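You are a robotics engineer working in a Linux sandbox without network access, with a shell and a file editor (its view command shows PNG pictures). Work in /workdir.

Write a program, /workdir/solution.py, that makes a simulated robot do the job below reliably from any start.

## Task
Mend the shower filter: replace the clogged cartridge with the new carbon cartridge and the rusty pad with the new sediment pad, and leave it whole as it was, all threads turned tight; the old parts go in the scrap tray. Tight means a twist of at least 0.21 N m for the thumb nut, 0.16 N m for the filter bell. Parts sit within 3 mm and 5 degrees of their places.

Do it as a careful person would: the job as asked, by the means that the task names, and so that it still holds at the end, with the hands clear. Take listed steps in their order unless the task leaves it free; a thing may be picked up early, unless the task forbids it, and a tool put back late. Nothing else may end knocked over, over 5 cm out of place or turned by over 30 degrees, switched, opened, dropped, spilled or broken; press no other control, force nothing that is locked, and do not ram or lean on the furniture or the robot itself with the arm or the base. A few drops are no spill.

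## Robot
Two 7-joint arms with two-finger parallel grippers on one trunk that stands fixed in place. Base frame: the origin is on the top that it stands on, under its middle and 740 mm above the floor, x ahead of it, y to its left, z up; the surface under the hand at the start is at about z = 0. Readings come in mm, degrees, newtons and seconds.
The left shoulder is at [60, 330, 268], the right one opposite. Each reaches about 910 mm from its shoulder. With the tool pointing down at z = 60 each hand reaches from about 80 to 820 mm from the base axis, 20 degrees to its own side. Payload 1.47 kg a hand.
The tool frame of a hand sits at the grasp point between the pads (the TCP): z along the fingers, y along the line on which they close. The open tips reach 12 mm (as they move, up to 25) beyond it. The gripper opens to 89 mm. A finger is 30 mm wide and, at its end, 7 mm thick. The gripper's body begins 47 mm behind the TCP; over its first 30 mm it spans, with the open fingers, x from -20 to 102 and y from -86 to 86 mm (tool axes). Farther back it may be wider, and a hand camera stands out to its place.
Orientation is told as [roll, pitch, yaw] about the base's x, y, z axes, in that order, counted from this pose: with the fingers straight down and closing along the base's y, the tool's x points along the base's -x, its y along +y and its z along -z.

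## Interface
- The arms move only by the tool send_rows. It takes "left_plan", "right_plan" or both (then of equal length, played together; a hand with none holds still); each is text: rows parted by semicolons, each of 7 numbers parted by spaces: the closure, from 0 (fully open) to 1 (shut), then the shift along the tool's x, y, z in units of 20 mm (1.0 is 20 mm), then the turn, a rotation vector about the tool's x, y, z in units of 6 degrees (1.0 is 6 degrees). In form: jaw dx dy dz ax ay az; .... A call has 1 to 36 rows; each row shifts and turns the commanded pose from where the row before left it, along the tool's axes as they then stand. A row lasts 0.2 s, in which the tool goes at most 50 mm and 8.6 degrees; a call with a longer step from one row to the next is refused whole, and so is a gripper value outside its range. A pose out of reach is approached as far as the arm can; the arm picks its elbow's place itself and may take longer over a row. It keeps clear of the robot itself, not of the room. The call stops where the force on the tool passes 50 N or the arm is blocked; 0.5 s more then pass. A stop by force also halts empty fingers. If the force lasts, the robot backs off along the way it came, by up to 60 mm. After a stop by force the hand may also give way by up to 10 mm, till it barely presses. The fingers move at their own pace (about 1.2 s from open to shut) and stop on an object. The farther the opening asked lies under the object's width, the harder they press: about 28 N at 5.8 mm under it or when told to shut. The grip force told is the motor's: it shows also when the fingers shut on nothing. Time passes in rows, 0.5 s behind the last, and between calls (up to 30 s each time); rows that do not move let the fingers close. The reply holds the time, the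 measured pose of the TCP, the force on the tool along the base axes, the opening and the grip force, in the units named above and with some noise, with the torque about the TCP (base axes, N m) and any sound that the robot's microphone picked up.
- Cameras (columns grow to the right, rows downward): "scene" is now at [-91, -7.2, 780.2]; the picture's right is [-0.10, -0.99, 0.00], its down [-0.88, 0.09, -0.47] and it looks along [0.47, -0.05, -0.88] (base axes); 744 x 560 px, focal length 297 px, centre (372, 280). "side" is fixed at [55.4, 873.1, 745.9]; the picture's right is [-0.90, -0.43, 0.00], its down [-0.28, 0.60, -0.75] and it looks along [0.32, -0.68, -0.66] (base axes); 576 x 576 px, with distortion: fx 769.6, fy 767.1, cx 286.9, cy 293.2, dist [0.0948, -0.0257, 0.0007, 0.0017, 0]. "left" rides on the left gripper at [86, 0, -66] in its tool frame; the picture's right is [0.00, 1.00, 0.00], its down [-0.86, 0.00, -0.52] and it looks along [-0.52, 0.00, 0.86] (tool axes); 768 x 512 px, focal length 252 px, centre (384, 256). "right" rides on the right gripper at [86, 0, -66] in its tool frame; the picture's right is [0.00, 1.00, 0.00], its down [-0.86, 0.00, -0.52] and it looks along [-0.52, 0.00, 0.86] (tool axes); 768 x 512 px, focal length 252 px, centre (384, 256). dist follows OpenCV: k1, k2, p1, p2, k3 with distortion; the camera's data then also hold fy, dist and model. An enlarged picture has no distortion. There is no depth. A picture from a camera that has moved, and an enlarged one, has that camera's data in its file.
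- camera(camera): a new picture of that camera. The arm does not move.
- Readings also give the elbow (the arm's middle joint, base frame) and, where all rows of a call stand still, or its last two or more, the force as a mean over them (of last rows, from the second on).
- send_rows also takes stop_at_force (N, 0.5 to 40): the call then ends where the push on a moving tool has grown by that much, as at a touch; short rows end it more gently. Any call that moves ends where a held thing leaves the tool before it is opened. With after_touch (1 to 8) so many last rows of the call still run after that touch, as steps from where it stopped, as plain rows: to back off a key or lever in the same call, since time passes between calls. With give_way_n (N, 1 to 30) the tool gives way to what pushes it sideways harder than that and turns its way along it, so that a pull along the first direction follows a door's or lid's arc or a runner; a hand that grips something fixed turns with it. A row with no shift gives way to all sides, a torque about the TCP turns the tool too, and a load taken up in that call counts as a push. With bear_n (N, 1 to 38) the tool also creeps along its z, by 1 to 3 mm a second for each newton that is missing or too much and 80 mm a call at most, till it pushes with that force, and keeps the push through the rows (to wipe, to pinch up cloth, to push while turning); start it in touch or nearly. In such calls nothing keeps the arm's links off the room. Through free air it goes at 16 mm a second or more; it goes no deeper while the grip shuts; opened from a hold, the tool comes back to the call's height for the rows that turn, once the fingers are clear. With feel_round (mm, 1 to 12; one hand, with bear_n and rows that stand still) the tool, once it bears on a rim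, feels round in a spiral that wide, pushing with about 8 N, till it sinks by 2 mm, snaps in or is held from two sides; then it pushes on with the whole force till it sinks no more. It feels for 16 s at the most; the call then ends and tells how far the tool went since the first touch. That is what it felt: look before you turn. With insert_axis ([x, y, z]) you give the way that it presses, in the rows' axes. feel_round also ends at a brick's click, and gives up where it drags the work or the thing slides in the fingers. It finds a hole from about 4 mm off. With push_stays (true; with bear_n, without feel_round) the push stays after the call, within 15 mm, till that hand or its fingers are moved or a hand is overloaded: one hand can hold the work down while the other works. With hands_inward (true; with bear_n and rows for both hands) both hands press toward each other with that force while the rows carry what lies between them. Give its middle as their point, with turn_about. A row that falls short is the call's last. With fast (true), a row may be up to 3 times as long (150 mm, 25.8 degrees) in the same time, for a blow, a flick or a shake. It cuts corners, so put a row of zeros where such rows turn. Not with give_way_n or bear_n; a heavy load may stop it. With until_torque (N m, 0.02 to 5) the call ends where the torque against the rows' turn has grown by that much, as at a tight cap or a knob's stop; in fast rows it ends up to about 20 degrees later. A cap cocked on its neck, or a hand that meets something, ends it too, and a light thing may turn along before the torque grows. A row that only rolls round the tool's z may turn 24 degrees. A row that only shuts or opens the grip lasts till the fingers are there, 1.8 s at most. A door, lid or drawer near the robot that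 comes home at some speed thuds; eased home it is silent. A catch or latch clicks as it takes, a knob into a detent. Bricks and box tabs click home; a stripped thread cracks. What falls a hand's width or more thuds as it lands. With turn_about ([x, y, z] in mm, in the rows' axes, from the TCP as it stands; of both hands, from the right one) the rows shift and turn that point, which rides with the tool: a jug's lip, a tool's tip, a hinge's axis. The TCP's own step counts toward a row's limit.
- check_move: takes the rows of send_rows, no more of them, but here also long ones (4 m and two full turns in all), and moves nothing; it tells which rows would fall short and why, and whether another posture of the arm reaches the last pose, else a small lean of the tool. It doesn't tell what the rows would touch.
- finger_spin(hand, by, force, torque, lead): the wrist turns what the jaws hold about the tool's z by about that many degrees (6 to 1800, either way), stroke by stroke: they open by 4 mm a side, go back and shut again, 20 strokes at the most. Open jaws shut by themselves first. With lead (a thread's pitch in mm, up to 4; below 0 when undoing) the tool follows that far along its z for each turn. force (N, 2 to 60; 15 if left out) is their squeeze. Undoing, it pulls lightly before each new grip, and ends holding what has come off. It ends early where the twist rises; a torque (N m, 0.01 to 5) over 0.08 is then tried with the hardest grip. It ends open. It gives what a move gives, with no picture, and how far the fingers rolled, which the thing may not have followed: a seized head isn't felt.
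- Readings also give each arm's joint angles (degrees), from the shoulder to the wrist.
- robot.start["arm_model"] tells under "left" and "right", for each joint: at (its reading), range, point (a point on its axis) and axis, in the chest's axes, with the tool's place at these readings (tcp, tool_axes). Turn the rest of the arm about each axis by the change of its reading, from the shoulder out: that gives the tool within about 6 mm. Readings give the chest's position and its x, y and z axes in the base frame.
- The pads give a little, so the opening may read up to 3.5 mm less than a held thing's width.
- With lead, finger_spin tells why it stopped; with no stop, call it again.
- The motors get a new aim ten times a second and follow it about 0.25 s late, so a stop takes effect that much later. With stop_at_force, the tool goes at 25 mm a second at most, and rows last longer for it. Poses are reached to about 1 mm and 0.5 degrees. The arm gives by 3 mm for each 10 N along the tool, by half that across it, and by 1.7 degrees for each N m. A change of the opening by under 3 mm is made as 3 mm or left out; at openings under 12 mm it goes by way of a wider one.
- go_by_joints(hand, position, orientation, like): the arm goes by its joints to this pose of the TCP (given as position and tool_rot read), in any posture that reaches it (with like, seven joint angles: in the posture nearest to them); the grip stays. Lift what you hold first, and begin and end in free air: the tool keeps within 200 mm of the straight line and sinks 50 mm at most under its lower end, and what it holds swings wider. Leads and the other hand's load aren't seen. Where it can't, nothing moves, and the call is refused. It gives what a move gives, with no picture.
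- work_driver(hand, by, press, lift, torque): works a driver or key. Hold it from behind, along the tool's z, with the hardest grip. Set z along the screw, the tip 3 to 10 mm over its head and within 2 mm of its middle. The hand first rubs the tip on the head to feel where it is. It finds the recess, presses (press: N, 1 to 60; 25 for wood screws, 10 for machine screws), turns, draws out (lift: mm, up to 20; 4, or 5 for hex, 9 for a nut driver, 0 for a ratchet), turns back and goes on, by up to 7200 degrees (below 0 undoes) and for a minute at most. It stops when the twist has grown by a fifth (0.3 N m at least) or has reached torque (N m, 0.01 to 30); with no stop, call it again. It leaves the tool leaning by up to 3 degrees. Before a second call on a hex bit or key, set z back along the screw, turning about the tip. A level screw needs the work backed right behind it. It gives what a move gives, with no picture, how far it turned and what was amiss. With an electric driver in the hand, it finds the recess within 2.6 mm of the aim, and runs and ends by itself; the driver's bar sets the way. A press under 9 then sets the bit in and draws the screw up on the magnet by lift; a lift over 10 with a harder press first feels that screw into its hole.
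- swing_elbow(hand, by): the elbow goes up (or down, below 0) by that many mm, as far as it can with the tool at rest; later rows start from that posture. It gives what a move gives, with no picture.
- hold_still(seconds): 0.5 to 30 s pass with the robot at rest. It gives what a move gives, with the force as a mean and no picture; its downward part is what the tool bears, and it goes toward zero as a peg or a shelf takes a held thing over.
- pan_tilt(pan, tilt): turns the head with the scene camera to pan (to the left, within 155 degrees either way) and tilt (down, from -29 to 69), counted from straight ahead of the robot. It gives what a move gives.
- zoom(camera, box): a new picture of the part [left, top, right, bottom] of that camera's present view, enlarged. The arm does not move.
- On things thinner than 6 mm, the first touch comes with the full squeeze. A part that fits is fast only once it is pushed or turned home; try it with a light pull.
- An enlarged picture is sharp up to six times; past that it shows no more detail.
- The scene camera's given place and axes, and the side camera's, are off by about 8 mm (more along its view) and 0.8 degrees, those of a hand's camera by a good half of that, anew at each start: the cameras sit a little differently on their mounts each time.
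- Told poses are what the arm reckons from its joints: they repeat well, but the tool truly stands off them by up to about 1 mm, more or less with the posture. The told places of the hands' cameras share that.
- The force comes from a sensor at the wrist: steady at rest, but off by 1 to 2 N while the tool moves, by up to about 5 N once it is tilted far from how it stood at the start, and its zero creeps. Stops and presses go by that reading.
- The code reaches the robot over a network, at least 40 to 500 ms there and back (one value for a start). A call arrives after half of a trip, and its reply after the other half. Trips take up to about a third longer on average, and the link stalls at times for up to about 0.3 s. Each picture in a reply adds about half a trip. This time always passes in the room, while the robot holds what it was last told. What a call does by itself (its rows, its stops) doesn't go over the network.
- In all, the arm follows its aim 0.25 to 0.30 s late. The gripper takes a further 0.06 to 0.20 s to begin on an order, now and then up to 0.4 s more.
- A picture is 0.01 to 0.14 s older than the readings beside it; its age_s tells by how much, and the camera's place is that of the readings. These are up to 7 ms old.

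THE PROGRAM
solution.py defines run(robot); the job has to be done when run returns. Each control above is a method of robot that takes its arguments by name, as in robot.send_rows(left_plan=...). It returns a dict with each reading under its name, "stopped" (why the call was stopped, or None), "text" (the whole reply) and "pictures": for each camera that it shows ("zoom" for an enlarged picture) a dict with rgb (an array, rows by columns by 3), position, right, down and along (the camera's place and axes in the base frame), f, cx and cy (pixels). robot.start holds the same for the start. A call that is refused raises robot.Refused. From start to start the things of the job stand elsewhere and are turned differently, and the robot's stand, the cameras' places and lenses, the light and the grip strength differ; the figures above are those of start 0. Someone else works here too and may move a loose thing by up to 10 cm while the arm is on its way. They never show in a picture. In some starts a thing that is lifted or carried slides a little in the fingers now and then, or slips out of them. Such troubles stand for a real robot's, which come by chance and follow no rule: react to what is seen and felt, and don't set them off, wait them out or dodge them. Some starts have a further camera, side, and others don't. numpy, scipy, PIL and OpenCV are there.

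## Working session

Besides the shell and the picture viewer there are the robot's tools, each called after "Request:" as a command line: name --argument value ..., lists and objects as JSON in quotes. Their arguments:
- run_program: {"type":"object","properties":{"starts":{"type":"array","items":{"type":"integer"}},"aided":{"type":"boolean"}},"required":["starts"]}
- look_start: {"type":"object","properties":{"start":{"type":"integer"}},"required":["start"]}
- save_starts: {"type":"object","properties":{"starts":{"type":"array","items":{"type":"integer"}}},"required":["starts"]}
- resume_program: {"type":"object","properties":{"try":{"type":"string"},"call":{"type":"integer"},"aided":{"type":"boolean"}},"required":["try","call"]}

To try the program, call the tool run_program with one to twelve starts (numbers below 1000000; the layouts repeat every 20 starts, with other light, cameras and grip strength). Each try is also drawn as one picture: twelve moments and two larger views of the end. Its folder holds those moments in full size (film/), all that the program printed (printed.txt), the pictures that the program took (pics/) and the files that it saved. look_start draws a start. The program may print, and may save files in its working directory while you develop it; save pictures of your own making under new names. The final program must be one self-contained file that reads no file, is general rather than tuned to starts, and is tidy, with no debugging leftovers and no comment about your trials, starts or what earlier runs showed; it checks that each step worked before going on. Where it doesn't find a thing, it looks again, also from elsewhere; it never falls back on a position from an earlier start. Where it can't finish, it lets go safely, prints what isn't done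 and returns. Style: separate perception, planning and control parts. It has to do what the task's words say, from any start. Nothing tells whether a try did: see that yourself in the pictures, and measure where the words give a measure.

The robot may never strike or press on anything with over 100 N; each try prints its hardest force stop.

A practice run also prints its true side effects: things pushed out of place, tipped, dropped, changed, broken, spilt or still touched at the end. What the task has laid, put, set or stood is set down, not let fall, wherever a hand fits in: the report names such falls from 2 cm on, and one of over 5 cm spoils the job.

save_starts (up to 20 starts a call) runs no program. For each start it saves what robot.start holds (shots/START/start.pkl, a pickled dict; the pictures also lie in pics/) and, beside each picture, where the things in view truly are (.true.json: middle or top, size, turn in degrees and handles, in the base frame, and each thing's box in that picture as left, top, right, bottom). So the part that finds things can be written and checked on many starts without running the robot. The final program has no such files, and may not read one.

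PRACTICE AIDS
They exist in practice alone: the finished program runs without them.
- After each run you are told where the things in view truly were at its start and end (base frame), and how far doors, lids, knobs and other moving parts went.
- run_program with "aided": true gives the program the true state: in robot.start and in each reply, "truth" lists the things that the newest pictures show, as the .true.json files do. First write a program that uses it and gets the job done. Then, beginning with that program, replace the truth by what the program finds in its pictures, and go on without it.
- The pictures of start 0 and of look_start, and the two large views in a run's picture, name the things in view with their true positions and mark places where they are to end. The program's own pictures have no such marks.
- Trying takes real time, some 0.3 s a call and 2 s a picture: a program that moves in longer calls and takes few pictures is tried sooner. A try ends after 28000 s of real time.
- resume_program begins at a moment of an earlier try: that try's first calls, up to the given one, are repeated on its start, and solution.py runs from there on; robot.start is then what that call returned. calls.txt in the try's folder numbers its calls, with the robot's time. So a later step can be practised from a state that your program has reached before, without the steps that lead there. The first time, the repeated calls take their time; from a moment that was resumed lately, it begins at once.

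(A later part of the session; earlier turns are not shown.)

Request:
run_program --starts '[240,241,242,243,244,245,246,247,248,249]' --aided false

```text
start 240: the program ran to its end; ended at 1051 s after 683 calls; force stops 0; side effects: none; picture: runs/054_start240/film.png
truly, at the start (base frame, mm): filter head middle [205.0, 23.0, 64.0], turned -45.0 degrees; new carbon cartridge middle [231.0, 246.0, 27.0], turned -54.0 degrees; mineral ring middle [205.0, 23.0, 96.0], turned -45.0 degrees; new sediment pad middle [322.0, 256.0, 14.0], turned 78.0 degrees; thumb nut middle [205.0, 23.0, 123.0], turned -45.0 degrees; filter bell middle [205.0, 23.0, 102.0], turned -45.0 degrees; clogged cartridge middle [205.0, 23.0, 67.0], turned -45.0 degrees; rusty pad middle [205.0, 23.0, 110.0], turned -45.0 degrees; scrap top [285.0, -145.0, 4.0], turned -90.0 degrees; shower filter leaflet middle [509.0, 392.0, 133.0], turned -93.0 degrees; spares board middle [294.0, 211.0, 4.0], turned -77.0 degrees; yellow t-shirt middle [470.0, -46.0, 28.0], its own corners (two of the hem, then the upper outer ends) [[407.0, -28.0, 2.0], [436.0, -115.0, 2.0], [466.0, -142.0, 1.0], [426.0, 36.0, 1.0]], the middle of its top edge [570.0, -67.0, 2.0], 20% lying open; scrap tray middle [285.0, -145.0, 15.0], turned -90.0 degrees; folded blue t-shirt middle [467.0, -375.0, 31.0], turned -89.0 degrees; folded blue t-shirt middle [477.0, -370.0, 10.0], turned -91.0 degrees; arm board middle [435.0, 225.0, -134.0], turned -90.0 degrees
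truly, at the end (base frame, mm): filter head middle [206.0, 23.0, 64.0], turned -44.0 degrees; new carbon cartridge middle [205.0, 23.0, 67.0], turned -94.0 degrees; mineral ring middle [206.0, 23.0, 96.0], turned -3.0 degrees; new sediment pad middle [206.0, 23.0, 110.0], turned 37.0 degrees; thumb nut middle [206.0, 23.0, 123.0], turned -83.0 degrees; filter bell middle [206.0, 23.0, 102.0], turned 52.0 degrees; clogged cartridge middle [285.0, -111.0, 25.0], turned -84.0 degrees; rusty pad middle [283.0, -181.0, 10.0], turned -85.0 degrees; scrap top [285.0, -145.0, 4.0], turned -90.0 degrees; scrap tray middle [285.0, -145.0, 15.0], turned -90.0 degrees
Trouble: the mineral ring is not where it was expected.
The thumb nut is turned tight with 0.40 N m.
The filter bell is turned tight with 0.25 N m.
The filter is mended and the old parts are in the scrap tray.

start 241: the program ran to its end; ended at 922 s after 812 calls; force stops 0; side effects: none; picture: runs/054_start241/film.png
truly, at the start (base frame, mm): filter head middle [191.0, 174.0, 64.0], turned -110.0 degrees; new carbon cartridge middle [238.0, 472.0, 29.0], turned 54.0 degrees; mineral ring middle [191.0, 174.0, 96.0], turned -110.0 degrees; new sediment pad middle [259.0, 381.0, 14.0], turned 51.0 degrees; thumb nut middle [191.0, 174.0, 123.0], turned -110.0 degrees; filter bell middle [191.0, 174.0, 102.0], turned -110.0 degrees; clogged cartridge middle [191.0, 174.0, 67.0], turned -110.0 degrees; rusty pad middle [191.0, 174.0, 110.0], turned -110.0 degrees; scrap top [276.0, 1.0, 4.0], turned -92.0 degrees; yellow t-shirt middle [470.0, 104.0, 28.0], its own corners (two of the hem, then the upper outer ends) [[407.0, 122.0, 2.0], [436.0, 35.0, 2.0], [466.0, 8.0, 1.0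], [426.0, 186.0, 1.0]], the middle of its top edge [570.0, 83.0, 2.0], 20% lying open; shower filter leaflet middle [491.0, 556.0, 133.0], turned -93.0 degrees; iron heat dial middle [820.0, 75.0, 218.0], turned to 0.0 degrees (shut 0.0, open 270.0); scrap tray middle [276.0, 1.0, 15.0], turned -92.0 degrees; spares board middle [269.0, 406.0, 4.0], turned -86.0 degrees; iron middle [820.0, 60.0, 215.0], turned 90.0 degrees; folded blue t-shirt middle [467.0, -225.0, 31.0], turned -89.0 degrees
truly, at the end (base frame, mm): filter head middle [192.0, 175.0, 64.0], turned -110.0 degrees; new carbon cartridge middle [192.0, 174.0, 67.0], turned -31.0 degrees; mineral ring middle [192.0, 175.0, 96.0], turned -112.0 degrees; new sediment pad middle [192.0, 175.0, 110.0], turned -11.0 degrees; thumb nut middle [192.0, 175.0, 123.0], turned -78.0 degrees; filter bell middle [192.0, 175.0, 102.0], turned -67.0 degrees; clogged cartridge middle [278.0, 35.0, 25.0], turned -130.0 degrees; rusty pad middle [275.0, -34.0, 10.0], turned -131.0 degrees; scrap top [276.0, 1.0, 4.0], turned -92.0 degrees; scrap tray middle [276.0, 1.0, 15.0], turned -92.0 degrees
truly, parts that move: iron heat dial turns from 0 (shut) to 270 (open) degrees: 0 at the start, 0 to 0 on the way, 0 at the end
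The thumb nut is turned tight with 0.35 N m.
The filter bell is turned tight with 0.27 N m.
The filter is mended and the old parts are in the scrap tray.

start 242: the program ran to its end; ended at 978 s after 670 calls; force stops 0; side effects: none; picture: runs/054_start242/film.png
truly, at the start (base frame, mm): filter head middle [171.0, -7.0, 64.0], turned -84.0 degrees; new carbon cartridge middle [188.0, 243.0, 26.0], turned -21.0 degrees; mineral ring middle [171.0, -7.0, 96.0], turned -84.0 degrees; new sediment pad middle [283.0, 197.0, 14.0], turned 128.0 degrees; thumb nut middle [171.0, -7.0, 123.0], turned -84.0 degrees; filter bell middle [171.0, -7.0, 102.0], turned -84.0 degrees; clogged cartridge middle [171.0, -7.0, 67.0], turned -84.0 degrees; rusty pad middle [171.0, -7.0, 110.0], turned -84.0 degrees; scrap top [232.0, -168.0, 4.0], turned -90.0 degrees; shower filter leaflet middle [455.0, 247.0, 133.0], turned -90.0 degrees; yellow t-shirt middle [420.0, -96.0, 28.0], its own corners (two of the hem, then the upper outer ends) [[357.0, -78.0, 2.0], [386.0, -165.0, 2.0], [416.0, -192.0, 1.0], [376.0, -14.0, 1.0]], the middle of its top edge [520.0, -117.0, 2.0], 20% lying open; scrap tray middle [232.0, -168.0, 15.0], turned -90.0 degrees; spares board middle [245.0, 209.0, 4.0], turned -94.0 degrees; folded blue t-shirt middle [417.0, -425.0, 31.0], turned -89.0 degrees; folded blue t-shirt middle [427.0, -420.0, 10.0], turned -91.0 degrees
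truly, at the end (base frame, mm): filter head middle [171.0, -7.0, 64.0], turned -89.0 degrees; new carbon cartridge middle [171.0, -7.0, 67.0], turned -105.0 degrees; mineral ring middle [171.0, -7.0, 96.0], turned -134.0 degrees; new sediment pad middle [171.0, -8.0, 110.0], turned 78.0 degrees; thumb nut middle [171.0, -7.0, 123.0], turned -93.0 degrees; filter bell middle [171.0, -7.0, 102.0], turned -23.0 degrees; clogged cartridge middle [231.0, -202.0, 25.0], turned -62.0 degrees; rusty pad middle [233.0, -135.0, 10.0], turned -68.0 degrees; scrap top [232.0, -168.0, 4.0], turned -90.0 degrees; scrap tray middle [232.0, -168.0, 15.0], turned -90.0 degrees; yellow t-shirt middle [420.0, -96.0, 28.0], its own corners (two of the hem, then the upper outer ends) [[357.0, -78.0, 2.0], [386.0, -165.0, 2.0], [416.0, -192.0, 1.0], [376.0, -14.0, 1.0]], the middle of its top edge [520.0, -117.0, 2.0], 20% lying open; spares board middle [245.0, 209.0, 4.0], turned -94.0 degrees
truly, parts that move: iron heat dial turns from 0 (shut) to 270 (open) degrees: 0 at the start, 0 to 0 on the way, 0 at the end
Trouble: the mineral ring is not where it was expected.
The thumb nut is turned tight with 0.34 N m.
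The filter bell is turned tight with 0.26 N m.
The filter is mended and the old parts are in the scrap tray.

start 243: the program ran to its end; ended at 983 s after 706 calls; force stops 0; side effects: none; picture: runs/054_start243/film.png
truly, at the start (base frame, mm): filter head middle [214.0, 71.0, 64.0], turned -71.0 degrees; new carbon cartridge middle [230.0, 350.0, 26.0], turned -110.0 degrees; mineral ring middle [214.0, 71.0, 96.0], turned -71.0 degrees; new sediment pad middle [311.0, 276.0, 14.0], turned -57.0 degrees; thumb nut middle [214.0, 71.0, 123.0], turned -71.0 degrees; filter bell middle [214.0, 71.0, 102.0], turned -71.0 degrees; clogged cartridge middle [214.0, 71.0, 67.0], turned -71.0 degrees; rusty pad middle [214.0, 71.0, 110.0], turned -71.0 degrees; scrap top [285.0, -95.0, 4.0], turned -90.0 degrees; shower filter leaflet middle [467.0, 351.0, 133.0], turned -91.0 degrees; spares board middle [290.0, 291.0, 4.0], turned -92.0 degrees; scrap tray middle [285.0, -95.0, 15.0], turned -90.0 degrees; yellow t-shirt middle [470.0, 4.0, 28.0], its own corners (two of the hem, then the upper outer ends) [[407.0, 22.0, 2.0], [436.0, -65.0, 2.0], [466.0, -92.0, 1.0], [426.0, 86.0, 1.0]], the middle of its top edge [570.0, -17.0, 2.0], 20% lying open
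truly, at the end (base frame, mm): filter head middle [214.0, 71.0, 64.0], turned -71.0 degrees; new carbon cartridge middle [214.0, 70.0, 67.0], turned 147.0 degrees; mineral ring middle [214.0, 70.0, 96.0], turned -31.0 degrees; new sediment pad middle [214.0, 71.0, 110.0], turned -80.0 degrees; thumb nut middle [214.0, 71.0, 123.0], turned 4.0 degrees; filter bell middle [214.0, 71.0, 102.0], turned 26.0 degrees; clogged cartridge middle [285.0, -62.0, 25.0], turned -109.0 degrees; rusty pad middle [285.0, -131.0, 10.0], turned -126.0 degrees; scrap top [285.0, -95.0, 4.0], turned -90.0 degrees; scrap tray middle [285.0, -95.0, 15.0], turned -90.0 degrees; yellow t-shirt middle [470.0, 4.0, 28.0], its own corners (two of the hem, then the upper outer ends) [[407.0, 22.0, 2.0], [436.0, -65.0, 2.0], [466.0, -92.0, 1.0], [426.0, 86.0, 1.0]], the middle of its top edge [570.0, -17.0, 2.0], 20% lying open
Trouble: the new carbon cartridge is not where it was expected.
The thumb nut is turned tight with 0.36 N m.
The filter bell is turned tight with 0.27 N m.
The filter is mended and the old parts are in the scrap tray.

start 244: the program ran to its end; ended at 1124 s after 664 calls; force stops 0; side effects: none; picture: runs/054_start244/film.png
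truly, at the start (base frame, mm): filter head middle [145.0, -22.0, 64.0], turned -72.0 degrees; new carbon cartridge middle [250.0, 227.0, 26.0], turned -108.0 degrees; mineral ring middle [145.0, -22.0, 96.0], turned -72.0 degrees; new sediment pad middle [174.0, 147.0, 14.0], turned -97.0 degrees; thumb nut middle [145.0, -22.0, 123.0], turned -72.0 degrees; filter bell middle [145.0, -22.0, 102.0], turned -72.0 degrees; clogged cartridge middle [145.0, -22.0, 67.0], turned -72.0 degrees; rusty pad middle [145.0, -22.0, 110.0], turned -72.0 degrees; scrap top [201.0, -207.0, 4.0], turned -92.0 degrees; folded blue t-shirt middle [367.0, -425.0, 31.0], turned -89.0 degrees; yellow t-shirt middle [370.0, -96.0, 28.0], its own corners (two of the hem, then the upper outer ends) [[307.0, -78.0, 2.0], [336.0, -165.0, 2.0], [366.0, -192.0, 1.0], [326.0, -14.0, 1.0]], the middle of its top edge [470.0, -117.0, 2.0], 20% lying open; folded blue t-shirt middle [377.0, -420.0, 10.0], turned -91.0 degrees; scrap tray middle [201.0, -207.0, 15.0], turned -92.0 degrees; shower filter leaflet middle [405.0, 340.0, 133.0], turned -94.0 degrees; spares board middle [194.0, 185.0, 4.0], turned -86.0 degrees; iron heat dial middle [720.0, -125.0, 218.0], turned to 0.0 degrees (shut 0.0, open 270.0)
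truly, at the end (base frame, mm): filter head middle [147.0, -23.0, 64.0], turned -76.0 degrees; new carbon cartridge middle [148.0, -23.0, 67.0], turned -71.0 degrees; mineral ring middle [148.0, -22.0, 96.0], turned -31.0 degrees; new sediment pad middle [148.0, -23.0, 110.0], turned -141.0 degrees; thumb nut middle [147.0, -23.0, 123.0], turned -17.0 degrees; filter bell middle [147.0, -23.0, 102.0], turned -29.0 degrees; clogged cartridge middle [202.0, -244.0, 25.0], turned -54.0 degrees; rusty pad middle [201.0, -171.0, 10.0], turned -52.0 degrees; scrap top [201.0, -207.0, 4.0], turned -92.0 degrees; yellow t-shirt middle [370.0, -96.0, 28.0], its own corners (two of the hem, then the upper outer ends) [[307.0, -78.0, 2.0], [336.0, -165.0, 2.0], [366.0, -192.0, 1.0], [326.0, -14.0, 1.0]], the middle of its top edge [470.0, -117.0, 2.0], 20% lying open; spares board middle [194.0, 185.0, 4.0], turned -86.0 degrees; scrap tray middle [201.0, -207.0, 15.0], turned -92.0 degrees
truly, parts that move: iron heat dial turns from 0 (shut) to 270 (open) degrees: 0 at the start, 0 to 0 on the way, 0 at the end; pink mailer right front ear turns from 90 (shut) to 0 (open) degrees: -0 at the start, -0 to -0 on the way, -0 at the end; pink mailer front wall turns from 90 (shut) to 0 (open) degrees: 0 at the start, 0 to 0 on the way, 0 at the end
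The thumb nut is turned tight with 0.32 N m.
The filter bell is turned tight with 0.25 N m.
The filter is mended and the old parts are in the scrap tray.

start 245: the program ran to its end; ended at 992 s after 687 calls; force stops 0; side effects: none; picture: runs/054_start245/film.png
truly, at the start (base frame, mm): filter head middle [251.0, 65.0, 64.0], turned -114.0 degrees; new carbon cartridge middle [232.0, 337.0, 26.0], turned -101.0 degrees; mineral ring middle [251.0, 65.0, 96.0], turned -114.0 degrees; new sediment pad middle [238.0, 215.0, 14.0], turned 119.0 degrees; thumb nut middle [251.0, 65.0, 123.0], turned -114.0 degrees; filter bell middle [251.0, 65.0, 102.0], turned -114.0 degrees; clogged cartridge middle [251.0, 65.0, 67.0], turned -114.0 degrees; rusty pad middle [251.0, 65.0, 110.0], turned -114.0 degrees; scrap top [282.0, -156.0, 4.0], turned -86.0 degrees; shower filter leaflet middle [515.0, 311.0, 133.0], turned -92.0 degrees; yellow t-shirt middle [470.0, -46.0, 28.0], its own corners (two of the hem, then the upper outer ends) [[407.0, -28.0, 2.0], [436.0, -115.0, 2.0], [466.0, -142.0, 1.0], [426.0, 36.0, 1.0]], the middle of its top edge [570.0, -67.0, 2.0], 20% lying open; spares board middle [284.0, 260.0, 4.0], turned -97.0 degrees; scrap tray middle [282.0, -156.0, 15.0], turned -86.0 degrees; folded blue t-shirt middle [467.0, -375.0, 31.0], turned -89.0 degrees; folded blue t-shirt middle [477.0, -370.0, 10.0], turned -91.0 degrees; arm board middle [435.0, 225.0, -134.0], turned -90.0 degrees
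truly, at the end (base frame, mm): filter head middle [253.0, 62.0, 64.0], turned -115.0 degrees; new carbon cartridge middle [253.0, 62.0, 67.0], turned 151.0 degrees; mineral ring middle [253.0, 62.0, 96.0], turned -96.0 degrees; new sediment pad middle [253.0, 62.0, 110.0], turned 95.0 degrees; thumb nut middle [253.0, 62.0, 123.0], turned 12.0 degrees; filter bell middle [253.0, 62.0, 102.0], turned -85.0 degrees; clogged cartridge middle [280.0, -122.0, 25.0], turned -131.0 degrees; rusty pad middle [283.0, -190.0, 10.0], turned -170.0 degrees; scrap top [282.0, -156.0, 4.0], turned -86.0 degrees; scrap tray middle [282.0, -156.0, 15.0], turned -86.0 degrees
truly, parts that move: iron heat dial turns from 0 (shut) to 270 (open) degrees: 0 at the start, 0 to 0 on the way, 0 at the end
Trouble: the new carbon cartridge is not where it was expected.
The thumb nut is turned tight with 0.37 N m.
The filter bell is turned tight with 0.26 N m.
The filter is mended and the old parts are in the scrap tray.

start 246: the program ran to its end; ended at 957 s after 650 calls; force stops 0; side effects: none; picture: runs/054_start246/film.png
truly, at the start (base frame, mm): filter head middle [227.0, 20.0, 64.0], turned -76.0 degrees; new carbon cartridge middle [285.0, 270.0, 29.0], turned -166.0 degrees; mineral ring middle [227.0, 20.0, 96.0], turned -76.0 degrees; new sediment pad middle [315.0, 184.0, 14.0], turned 147.0 degrees; thumb nut middle [227.0, 20.0, 123.0], turned -76.0 degrees; filter bell middle [227.0, 20.0, 102.0], turned -76.0 degrees; clogged cartridge middle [227.0, 20.0, 67.0], turned -76.0 degrees; rusty pad middle [227.0, 20.0, 110.0], turned -76.0 degrees; scrap top [280.0, -193.0, 4.0], turned -73.0 degrees; yellow t-shirt middle [470.0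, -96.0, 28.0], its own corners (two of the hem, then the upper outer ends) [[407.0, -78.0, 2.0], [436.0, -165.0, 2.0], [466.0, -192.0, 1.0], [426.0, -14.0, 1.0]], the middle of its top edge [570.0, -117.0, 2.0], 20% lying open; scrap tray middle [280.0, -193.0, 15.0], turned -73.0 degrees; shower filter leaflet middle [484.0, 327.0, 133.0], turned -94.0 degrees; folded blue t-shirt middle [467.0, -425.0, 31.0], turned -89.0 degrees; spares board middle [295.0, 192.0, 4.0], turned -86.0 degrees; folded blue t-shirt middle [477.0, -420.0, 10.0], turned -91.0 degrees; iron heat dial middle [820.0, -125.0, 218.0], turned to 0.0 degrees (shut 0.0, open 270.0)
truly, at the end (base frame, mm): filter head middle [227.0, 21.0, 64.0], turned -79.0 degrees; new carbon cartridge middle [227.0, 21.0, 67.0], turned 154.0 degrees; mineral ring middle [227.0, 21.0, 96.0], turned -106.0 degrees; new sediment pad middle [227.0, 21.0, 110.0], turned 127.0 degrees; thumb nut middle [227.0, 21.0, 123.0], turned -46.0 degrees; filter bell middle [227.0, 21.0, 102.0], turned -21.0 degrees; clogged cartridge middle [272.0, -160.0, 25.0], turned -99.0 degrees; rusty pad middle [290.0, -228.0, 10.0], turned -144.0 degrees; scrap top [280.0, -193.0, 4.0], turned -73.0 degrees; scrap tray middle [280.0, -193.0, 15.0], turned -73.0 degrees; spares board middle [295.0, 192.0, 4.0], turned -86.0 degrees
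truly, parts that move: iron heat dial turns from 0 (shut) to 270 (open) degrees: 0 at the start, 0 to 0 on the way, 0 at the end
The thumb nut is turned tight with 0.36 N m.
The filter bell is turned tight with 0.26 N m.
The filter is mended and the old parts are in the scrap tray.

start 247: the program ran to its end; ended at 1018 s after 746 calls; force stops 0; side effects: none; picture: runs/054_start247/film.png
truly, at the start (base frame, mm): filter head middle [107.0, -114.0, 64.0], turned -107.0 degrees; new carbon cartridge middle [136.0, 194.0, 26.0], turned 69.0 degrees; mineral ring middle [107.0, -114.0, 96.0], turned -107.0 degrees; new sediment pad middle [154.0, 110.0, 14.0], turned -123.0 degrees; filter bell middle [107.0, -114.0, 102.0], turned -107.0 degrees; clogged cartridge middle [107.0, -114.0, 67.0], turned -107.0 degrees; rusty pad middle [107.0, -114.0, 110.0], turned -107.0 degrees; scrap top [187.0, -307.0, 4.0], turned -95.0 degrees; iron heat dial middle [720.0, -225.0, 218.0], turned to 0.0 degrees (shut 0.0, open 270.0); iron middle [720.0, -240.0, 215.0], turned 90.0 degrees; yellow t-shirt middle [370.0, -196.0, 28.0], its own corners (two of the hem, then the upper outer ends) [[307.0, -178.0, 2.0], [336.0, -265.0, 2.0], [366.0, -292.0, 1.0], [326.0, -114.0, 1.0]], the middle of its top edge [470.0, -217.0, 2.0], 20% lying open; ironing board middle [720.0, -550.0, -301.0], turned 90.0 degrees; shower filter leaflet middle [393.0, 263.0, 133.0], turned -82.0 degrees; folded blue t-shirt middle [367.0, -525.0, 31.0], turned -89.0 degrees; creased napkin middle [718.0, -648.0, 140.0], its own corners [[874.0, -808.0, 140.0], [868.0, -505.0, 141.0], [581.0, -499.0, 141.0], [587.0, -802.0, 140.0]], 100% lying open; folded blue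 t-shirt middle [377.0, -521.0, 10.0], turned -91.0 degrees
truly, at the end (base frame, mm): filter head middle [108.0, -115.0, 64.0], turned -108.0 degrees; new carbon cartridge middle [108.0, -114.0, 67.0], turned 46.0 degrees; mineral ring middle [108.0, -115.0, 96.0], turned -111.0 degrees; new sediment pad middle [108.0, -115.0, 110.0], turned 135.0 degrees; thumb nut middle [108.0, -115.0, 123.0], turned -76.0 degrees; filter bell middle [108.0, -115.0, 102.0], turned -72.0 degrees; clogged cartridge middle [184.0, -328.0, 25.0], turned 32.0 degrees; rusty pad middle [192.0, -263.0, 10.0], turned -93.0 degrees; scrap top [187.0, -307.0, 4.0], turned -95.0 degrees; spares board middle [197.0, 140.0, 4.0], turned -91.0 degrees; folded blue t-shirt middle [367.0, -525.0, 31.0], turned -89.0 degrees; shower filter leaflet middle [393.0, 263.0, 133.0], turned -82.0 degrees; yellow t-shirt middle [370.0, -196.0, 28.0], its own corners (two of the hem, then the upper outer ends) [[307.0, -178.0, 2.0], [336.0, -265.0, 2.0], [366.0, -292.0, 1.0], [326.0, -114.0, 1.0]], the middle of its top edge [470.0, -217.0, 2.0], 20% lying open
truly, parts that move: iron heat dial turns from 0 (shut) to 270 (open) degrees: 0 at the start, 0 to 0 on the way, 0 at the end
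The thumb nut is turned tight with 0.39 N m.
The filter bell is turned tight with 0.27 N m.
The filter is mended and the old parts are in the scrap tray.

start 248: the program ran to its end; ended at 1182 s after 661 calls; force stops 0; side effects: none; picture: runs/054_start248/film.png
truly, at the start (base frame, mm): filter head middle [180.0, -46.0, 64.0], turned -126.0 degrees; new carbon cartridge middle [332.0, 227.0, 21.0], turned 13.0 degrees; mineral ring middle [180.0, -46.0, 96.0], turned -126.0 degrees; new sediment pad middle [293.0, 54.0, 14.0], turned 173.0 degrees; thumb nut middle [180.0, -46.0, 123.0], turned -126.0 degrees; filter bell middle [180.0, -46.0, 102.0], turned -126.0 degrees; clogged cartridge middle [180.0, -46.0, 67.0], turned -126.0 degrees; rusty pad middle [180.0, -46.0, 110.0], turned -126.0 degrees; scrap top [297.0, -234.0, 4.0], turned -83.0 degrees; yellow t-shirt middle [470.0, -146.0, 28.0], its own corners (two of the hem, then the upper outer ends) [[407.0, -128.0, 2.0], [436.0, -215.0, 2.0], [466.0, -242.0, 1.0], [426.0, -64.0, 1.0]], the middle of its top edge [570.0, -167.0, 2.0], 20% lying open; shower filter leaflet middle [514.0, 275.0, 133.0], turned -91.0 degrees; scrap tray middle [297.0, -234.0, 15.0], turned -83.0 degrees; iron heat dial middle [820.0, -175.0, 218.0], turned to 0.0 degrees (shut 0.0, open 270.0); folded blue t-shirt middle [467.0, -475.0, 31.0], turned -89.0 degrees; iron middle [820.0, -190.0, 215.0], turned 90.0 degrees; folded blue t-shirt middle [477.0, -470.0, 10.0], turned -91.0 degrees
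truly, at the end (base frame, mm): filter head middle [183.0, -48.0, 64.0], turned -129.0 degrees; new carbon cartridge middle [183.0, -48.0, 67.0], turned -37.0 degrees; mineral ring middle [183.0, -48.0, 96.0], turned -170.0 degrees; new sediment pad middle [183.0, -48.0, 110.0], turned 149.0 degrees; thumb nut middle [183.0, -48.0, 123.0], turned -110.0 degrees; filter bell middle [183.0, -48.0, 102.0], turned -85.0 degrees; clogged cartridge middle [293.0, -205.0, 25.0], turned -107.0 degrees; rusty pad middle [302.0, -269.0, 10.0], turned -149.0 degrees; scrap top [297.0, -234.0, 4.0], turned -83.0 degrees; spares board middle [267.0, 133.0, 4.0], turned -82.0 degrees
truly, parts that move: iron heat dial turns from 0 (shut) to 270 (open) degrees: 0 at the start, 0 to 0 on the way, 0 at the end
The thumb nut is turned tight with 0.34 N m.
The filter bell is turned tight with 0.26 N m.
The filter is mended and the old parts are in the scrap tray.

start 249: the program ran to its end; ended at 1180 s after 755 calls; force stops 0; side effects: none; picture: runs/054_start249/film.png
truly, at the start (base frame, mm): filter head middle [230.0, 128.0, 64.0], turned -101.0 degrees; new carbon cartridge middle [256.0, 328.0, 29.0], turned 29.0 degrees; mineral ring middle [230.0, 128.0, 96.0], turned -101.0 degrees; new sediment pad middle [334.0, 214.0, 13.0], turned 102.0 degrees; filter bell middle [230.0, 128.0, 102.0], turned -101.0 degrees; clogged cartridge middle [230.0, 128.0, 67.0], turned -101.0 degrees; rusty pad middle [230.0, 128.0, 110.0], turned -101.0 degrees; scrap top [288.0, -79.0, 4.0], turned -102.0 degrees; yellow t-shirt middle [470.0, 4.0, 28.0], its own corners (two of the hem, then the upper outer ends) [[407.0, 22.0, 2.0], [436.0, -65.0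, 2.0], [466.0, -92.0, 1.0], [426.0, 86.0, 1.0]], the middle of its top edge [570.0, -17.0, 2.0], 20% lying open; shower filter leaflet middle [497.0, 330.0, 133.0], turned -88.0 degrees; scrap tray middle [288.0, -79.0, 15.0], turned -102.0 degrees; spares board middle [290.0, 295.0, 4.0], turned -90.0 degrees; iron middle [820.0, -40.0, 215.0], turned 90.0 degrees; folded blue t-shirt middle [467.0, -325.0, 31.0], turned -89.0 degrees; folded blue t-shirt middle [477.0, -321.0, 10.0], turned -91.0 degrees
truly, at the end (base frame, mm): filter head middle [229.0, 127.0, 64.0], turned -99.0 degrees; new carbon cartridge middle [229.0, 126.0, 67.0], turned -12.0 degrees; mineral ring middle [229.0, 127.0, 96.0], turned -106.0 degrees; new sediment pad middle [229.0, 126.0, 110.0], turned 78.0 degrees; thumb nut middle [229.0, 127.0, 123.0], turned -71.0 degrees; filter bell middle [229.0, 127.0, 102.0], turned -30.0 degrees; clogged cartridge middle [295.0, -45.0, 25.0], turned -125.0 degrees; rusty pad middle [279.0, -110.0, 10.0], turned -146.0 degrees; scrap top [288.0, -79.0, 4.0], turned -102.0 degrees; scrap tray middle [288.0, -79.0, 15.0], turned -102.0 degrees; yellow t-shirt middle [470.0, 4.0, 28.0], its own corners (two of the hem, then the upper outer ends) [[407.0, 22.0, 2.0], [436.0, -65.0, 2.0], [466.0, -92.0, 1.0], [426.0, 86.0, 1.0]], the middle of its top edge [570.0, -17.0, 2.0], 20% lying open
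The thumb nut is turned tight with 0.33 N m.
The filter bell is turned tight with 0.27 N m.
The filter is mended and the old parts are in the scrap tray.
```

```bash
cd /workdir && cmp solution.py runs/054_start249/solution.py && cmp solution.py runs/053_start230/solution.py && echo same-as-run; grep -n -i -E "open\(|pickle|json|truth|debug|trial|start [0-9]|earlier|TODO|savez|imwrite" solution.py | grep -v "arm.open\|def open" ; echo ---; grep -n "^import\|^from" solution.py; echo ---; grep -n "#" solution.py | grep -v "# ====\|# ----" | cut -c1-130 | head -90; echo ---; cat runs/05[34]_start*/printed.txt | grep -v "tight with\|is mended" | sort | uniq -c; grep -h "nut is turned" runs/05[34]_start*/printed.txt | awk '{print $(NF-2)}' | sort -n | sed -n '1p;$p'; grep -h "bell is turned" runs/05[34]_start*/printed.txt | awk '{print $(NF-2)}' | sort -n | sed -n '1p;$p'; sed -n 145,170p runs/053_start232/calls.txt
```

```text
same-as-run
---
6:import contextlib
7:import functools
8:import itertools
9:import math
10:import re
11:from dataclasses import dataclass, replace
13:import cv2
14:import numpy as np
15:from scipy import ndimage
16:from scipy.spatial.transform import Rotation
---
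19:# Geometry
126:# The things of the job
136:    seen: str = "top foot side"    # the edges that show in pictures
137:    sidelong: str = ""             # those that show as well when it is seen from its side
235:    face: tuple          # inner radius, outer radius and height of its coloured upper face
236:    seat: float          # height of its foot in the whole filter
238:    width: float         # across the place where it is gripped
239:    tips: float          # height of the finger tips over its foot when gripped
240:    pitch: float = 0.0   # of its thread
241:    thread: float = 0.0  # how far over the seat its foot meets the thread
242:    tight: float = 0.0   # the least twist, in N m
243:    waist: tuple = ()    # width and height of the place where it is gripped once it has toppled
295:LEAFLET = (Box(148.5, 228, -150, 0),)    # with a margin, as its place is known only roughly
310:# Perception
317:# How firmly a fit holds on to its first guess: x, y, z and the turns about them.
718:# Planning
729:WRIST_BACK = 247   # where the wrist's joint is: so far behind the TCP,
730:WRIST_ASIDE = 76   # and so far toward the shoulder
731:PLAY = 17          # how much wider than a part the fingers open
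732:SQUEEZE = 11       # how much narrower they are told to shut, which gives the full force
733:STAND_OFF = 45     # how far back from a grip the hand stops for a last look
734:LEANS = (0, -10, 10, -20, 20, -32, 32, -45, 45, -62, 62)    # of the tool from a part's axis
736:CROSSWISE = 76     # the lean from which on the hand cannot stand the bell up
737:STEEPEST = 55      # the tilt of the hand at which the other parts are left to settle upright
739:BESIDE = 85        # how far from the stem the bell goes up and down
740:MIDDLE = np.array([290.0, 0.0, 0.0])    # of the room that the arms work in
754:        self.vain_looks = []    # parts, and the places where a close look did not find them
1182:# Control
1198:    GIVE = 0.3    # mm for each newton along the tool
1205:        self.load = self.hold = None    # the part in the fingers, and its pose in the tool's axes
1206:        self.width = 0.0                # of what they were last shut on
1401:# The job
1424:        except Exception as trouble:    # whatever went wrong, the hand has to end clear
---
      1 Trouble: the filter bell is not where it was expected.
      1 Trouble: the filter bell left the fingers.
      1 Trouble: the hand was stopped as it turned.
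      2 Trouble: the mineral ring is not where it was expected.
      2 Trouble: the new carbon cartridge is not where it was expected.
      1 Trouble: the thumb nut left the fingers.
0.32
0.53
0.25
0.29
145 190.7 s send_rows
146 191.8 s send_rows
147 192.0 s check_move
148 192.1 s check_move
149 194.3 s send_rows
150 195.4 s send_rows
151 196.5 s send_rows
152 197.6 s send_rows
153 197.8 s zoom
154 199.4 s send_rows
155 200.5 s send_rows
156 201.6 s send_rows
157 203.1 s send_rows
158 207.8 s send_rows
159 209.6 s send_rows
160 211.1 s send_rows
161 213.4 s send_rows
162 215.0 s send_rows
163 215.1 s check_move
164 217.1 s send_rows
165 218.2 s send_rows
166 219.3 s send_rows
167 220.4 s send_rows
168 221.3 s send_rows
169 221.5 s camera
170 221.8 s zoom
```

View /workdir/runs/054_start247/film.png

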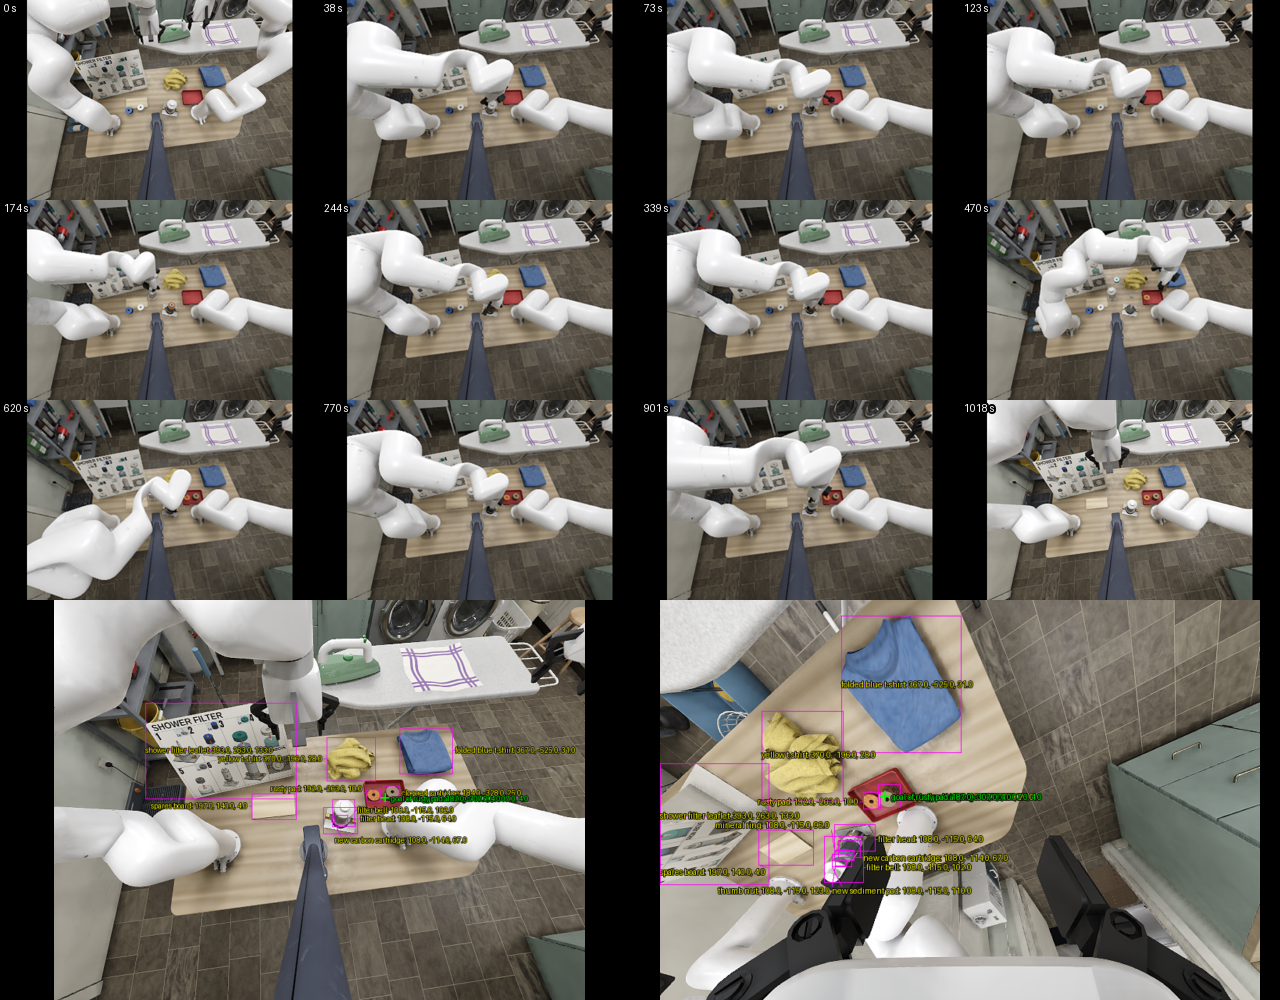

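View /workdir/runs/053_start232/film.png

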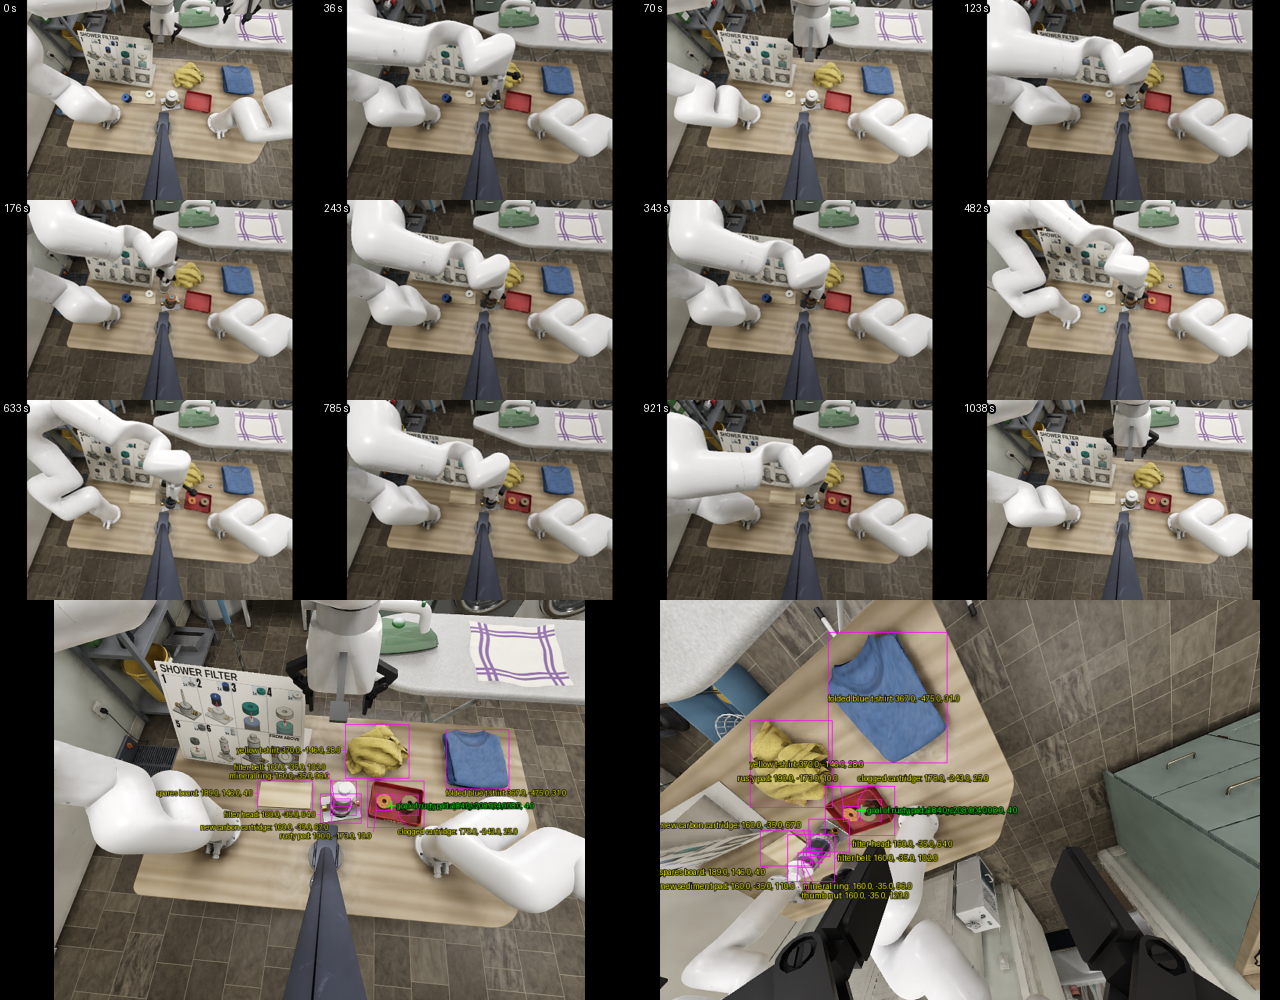

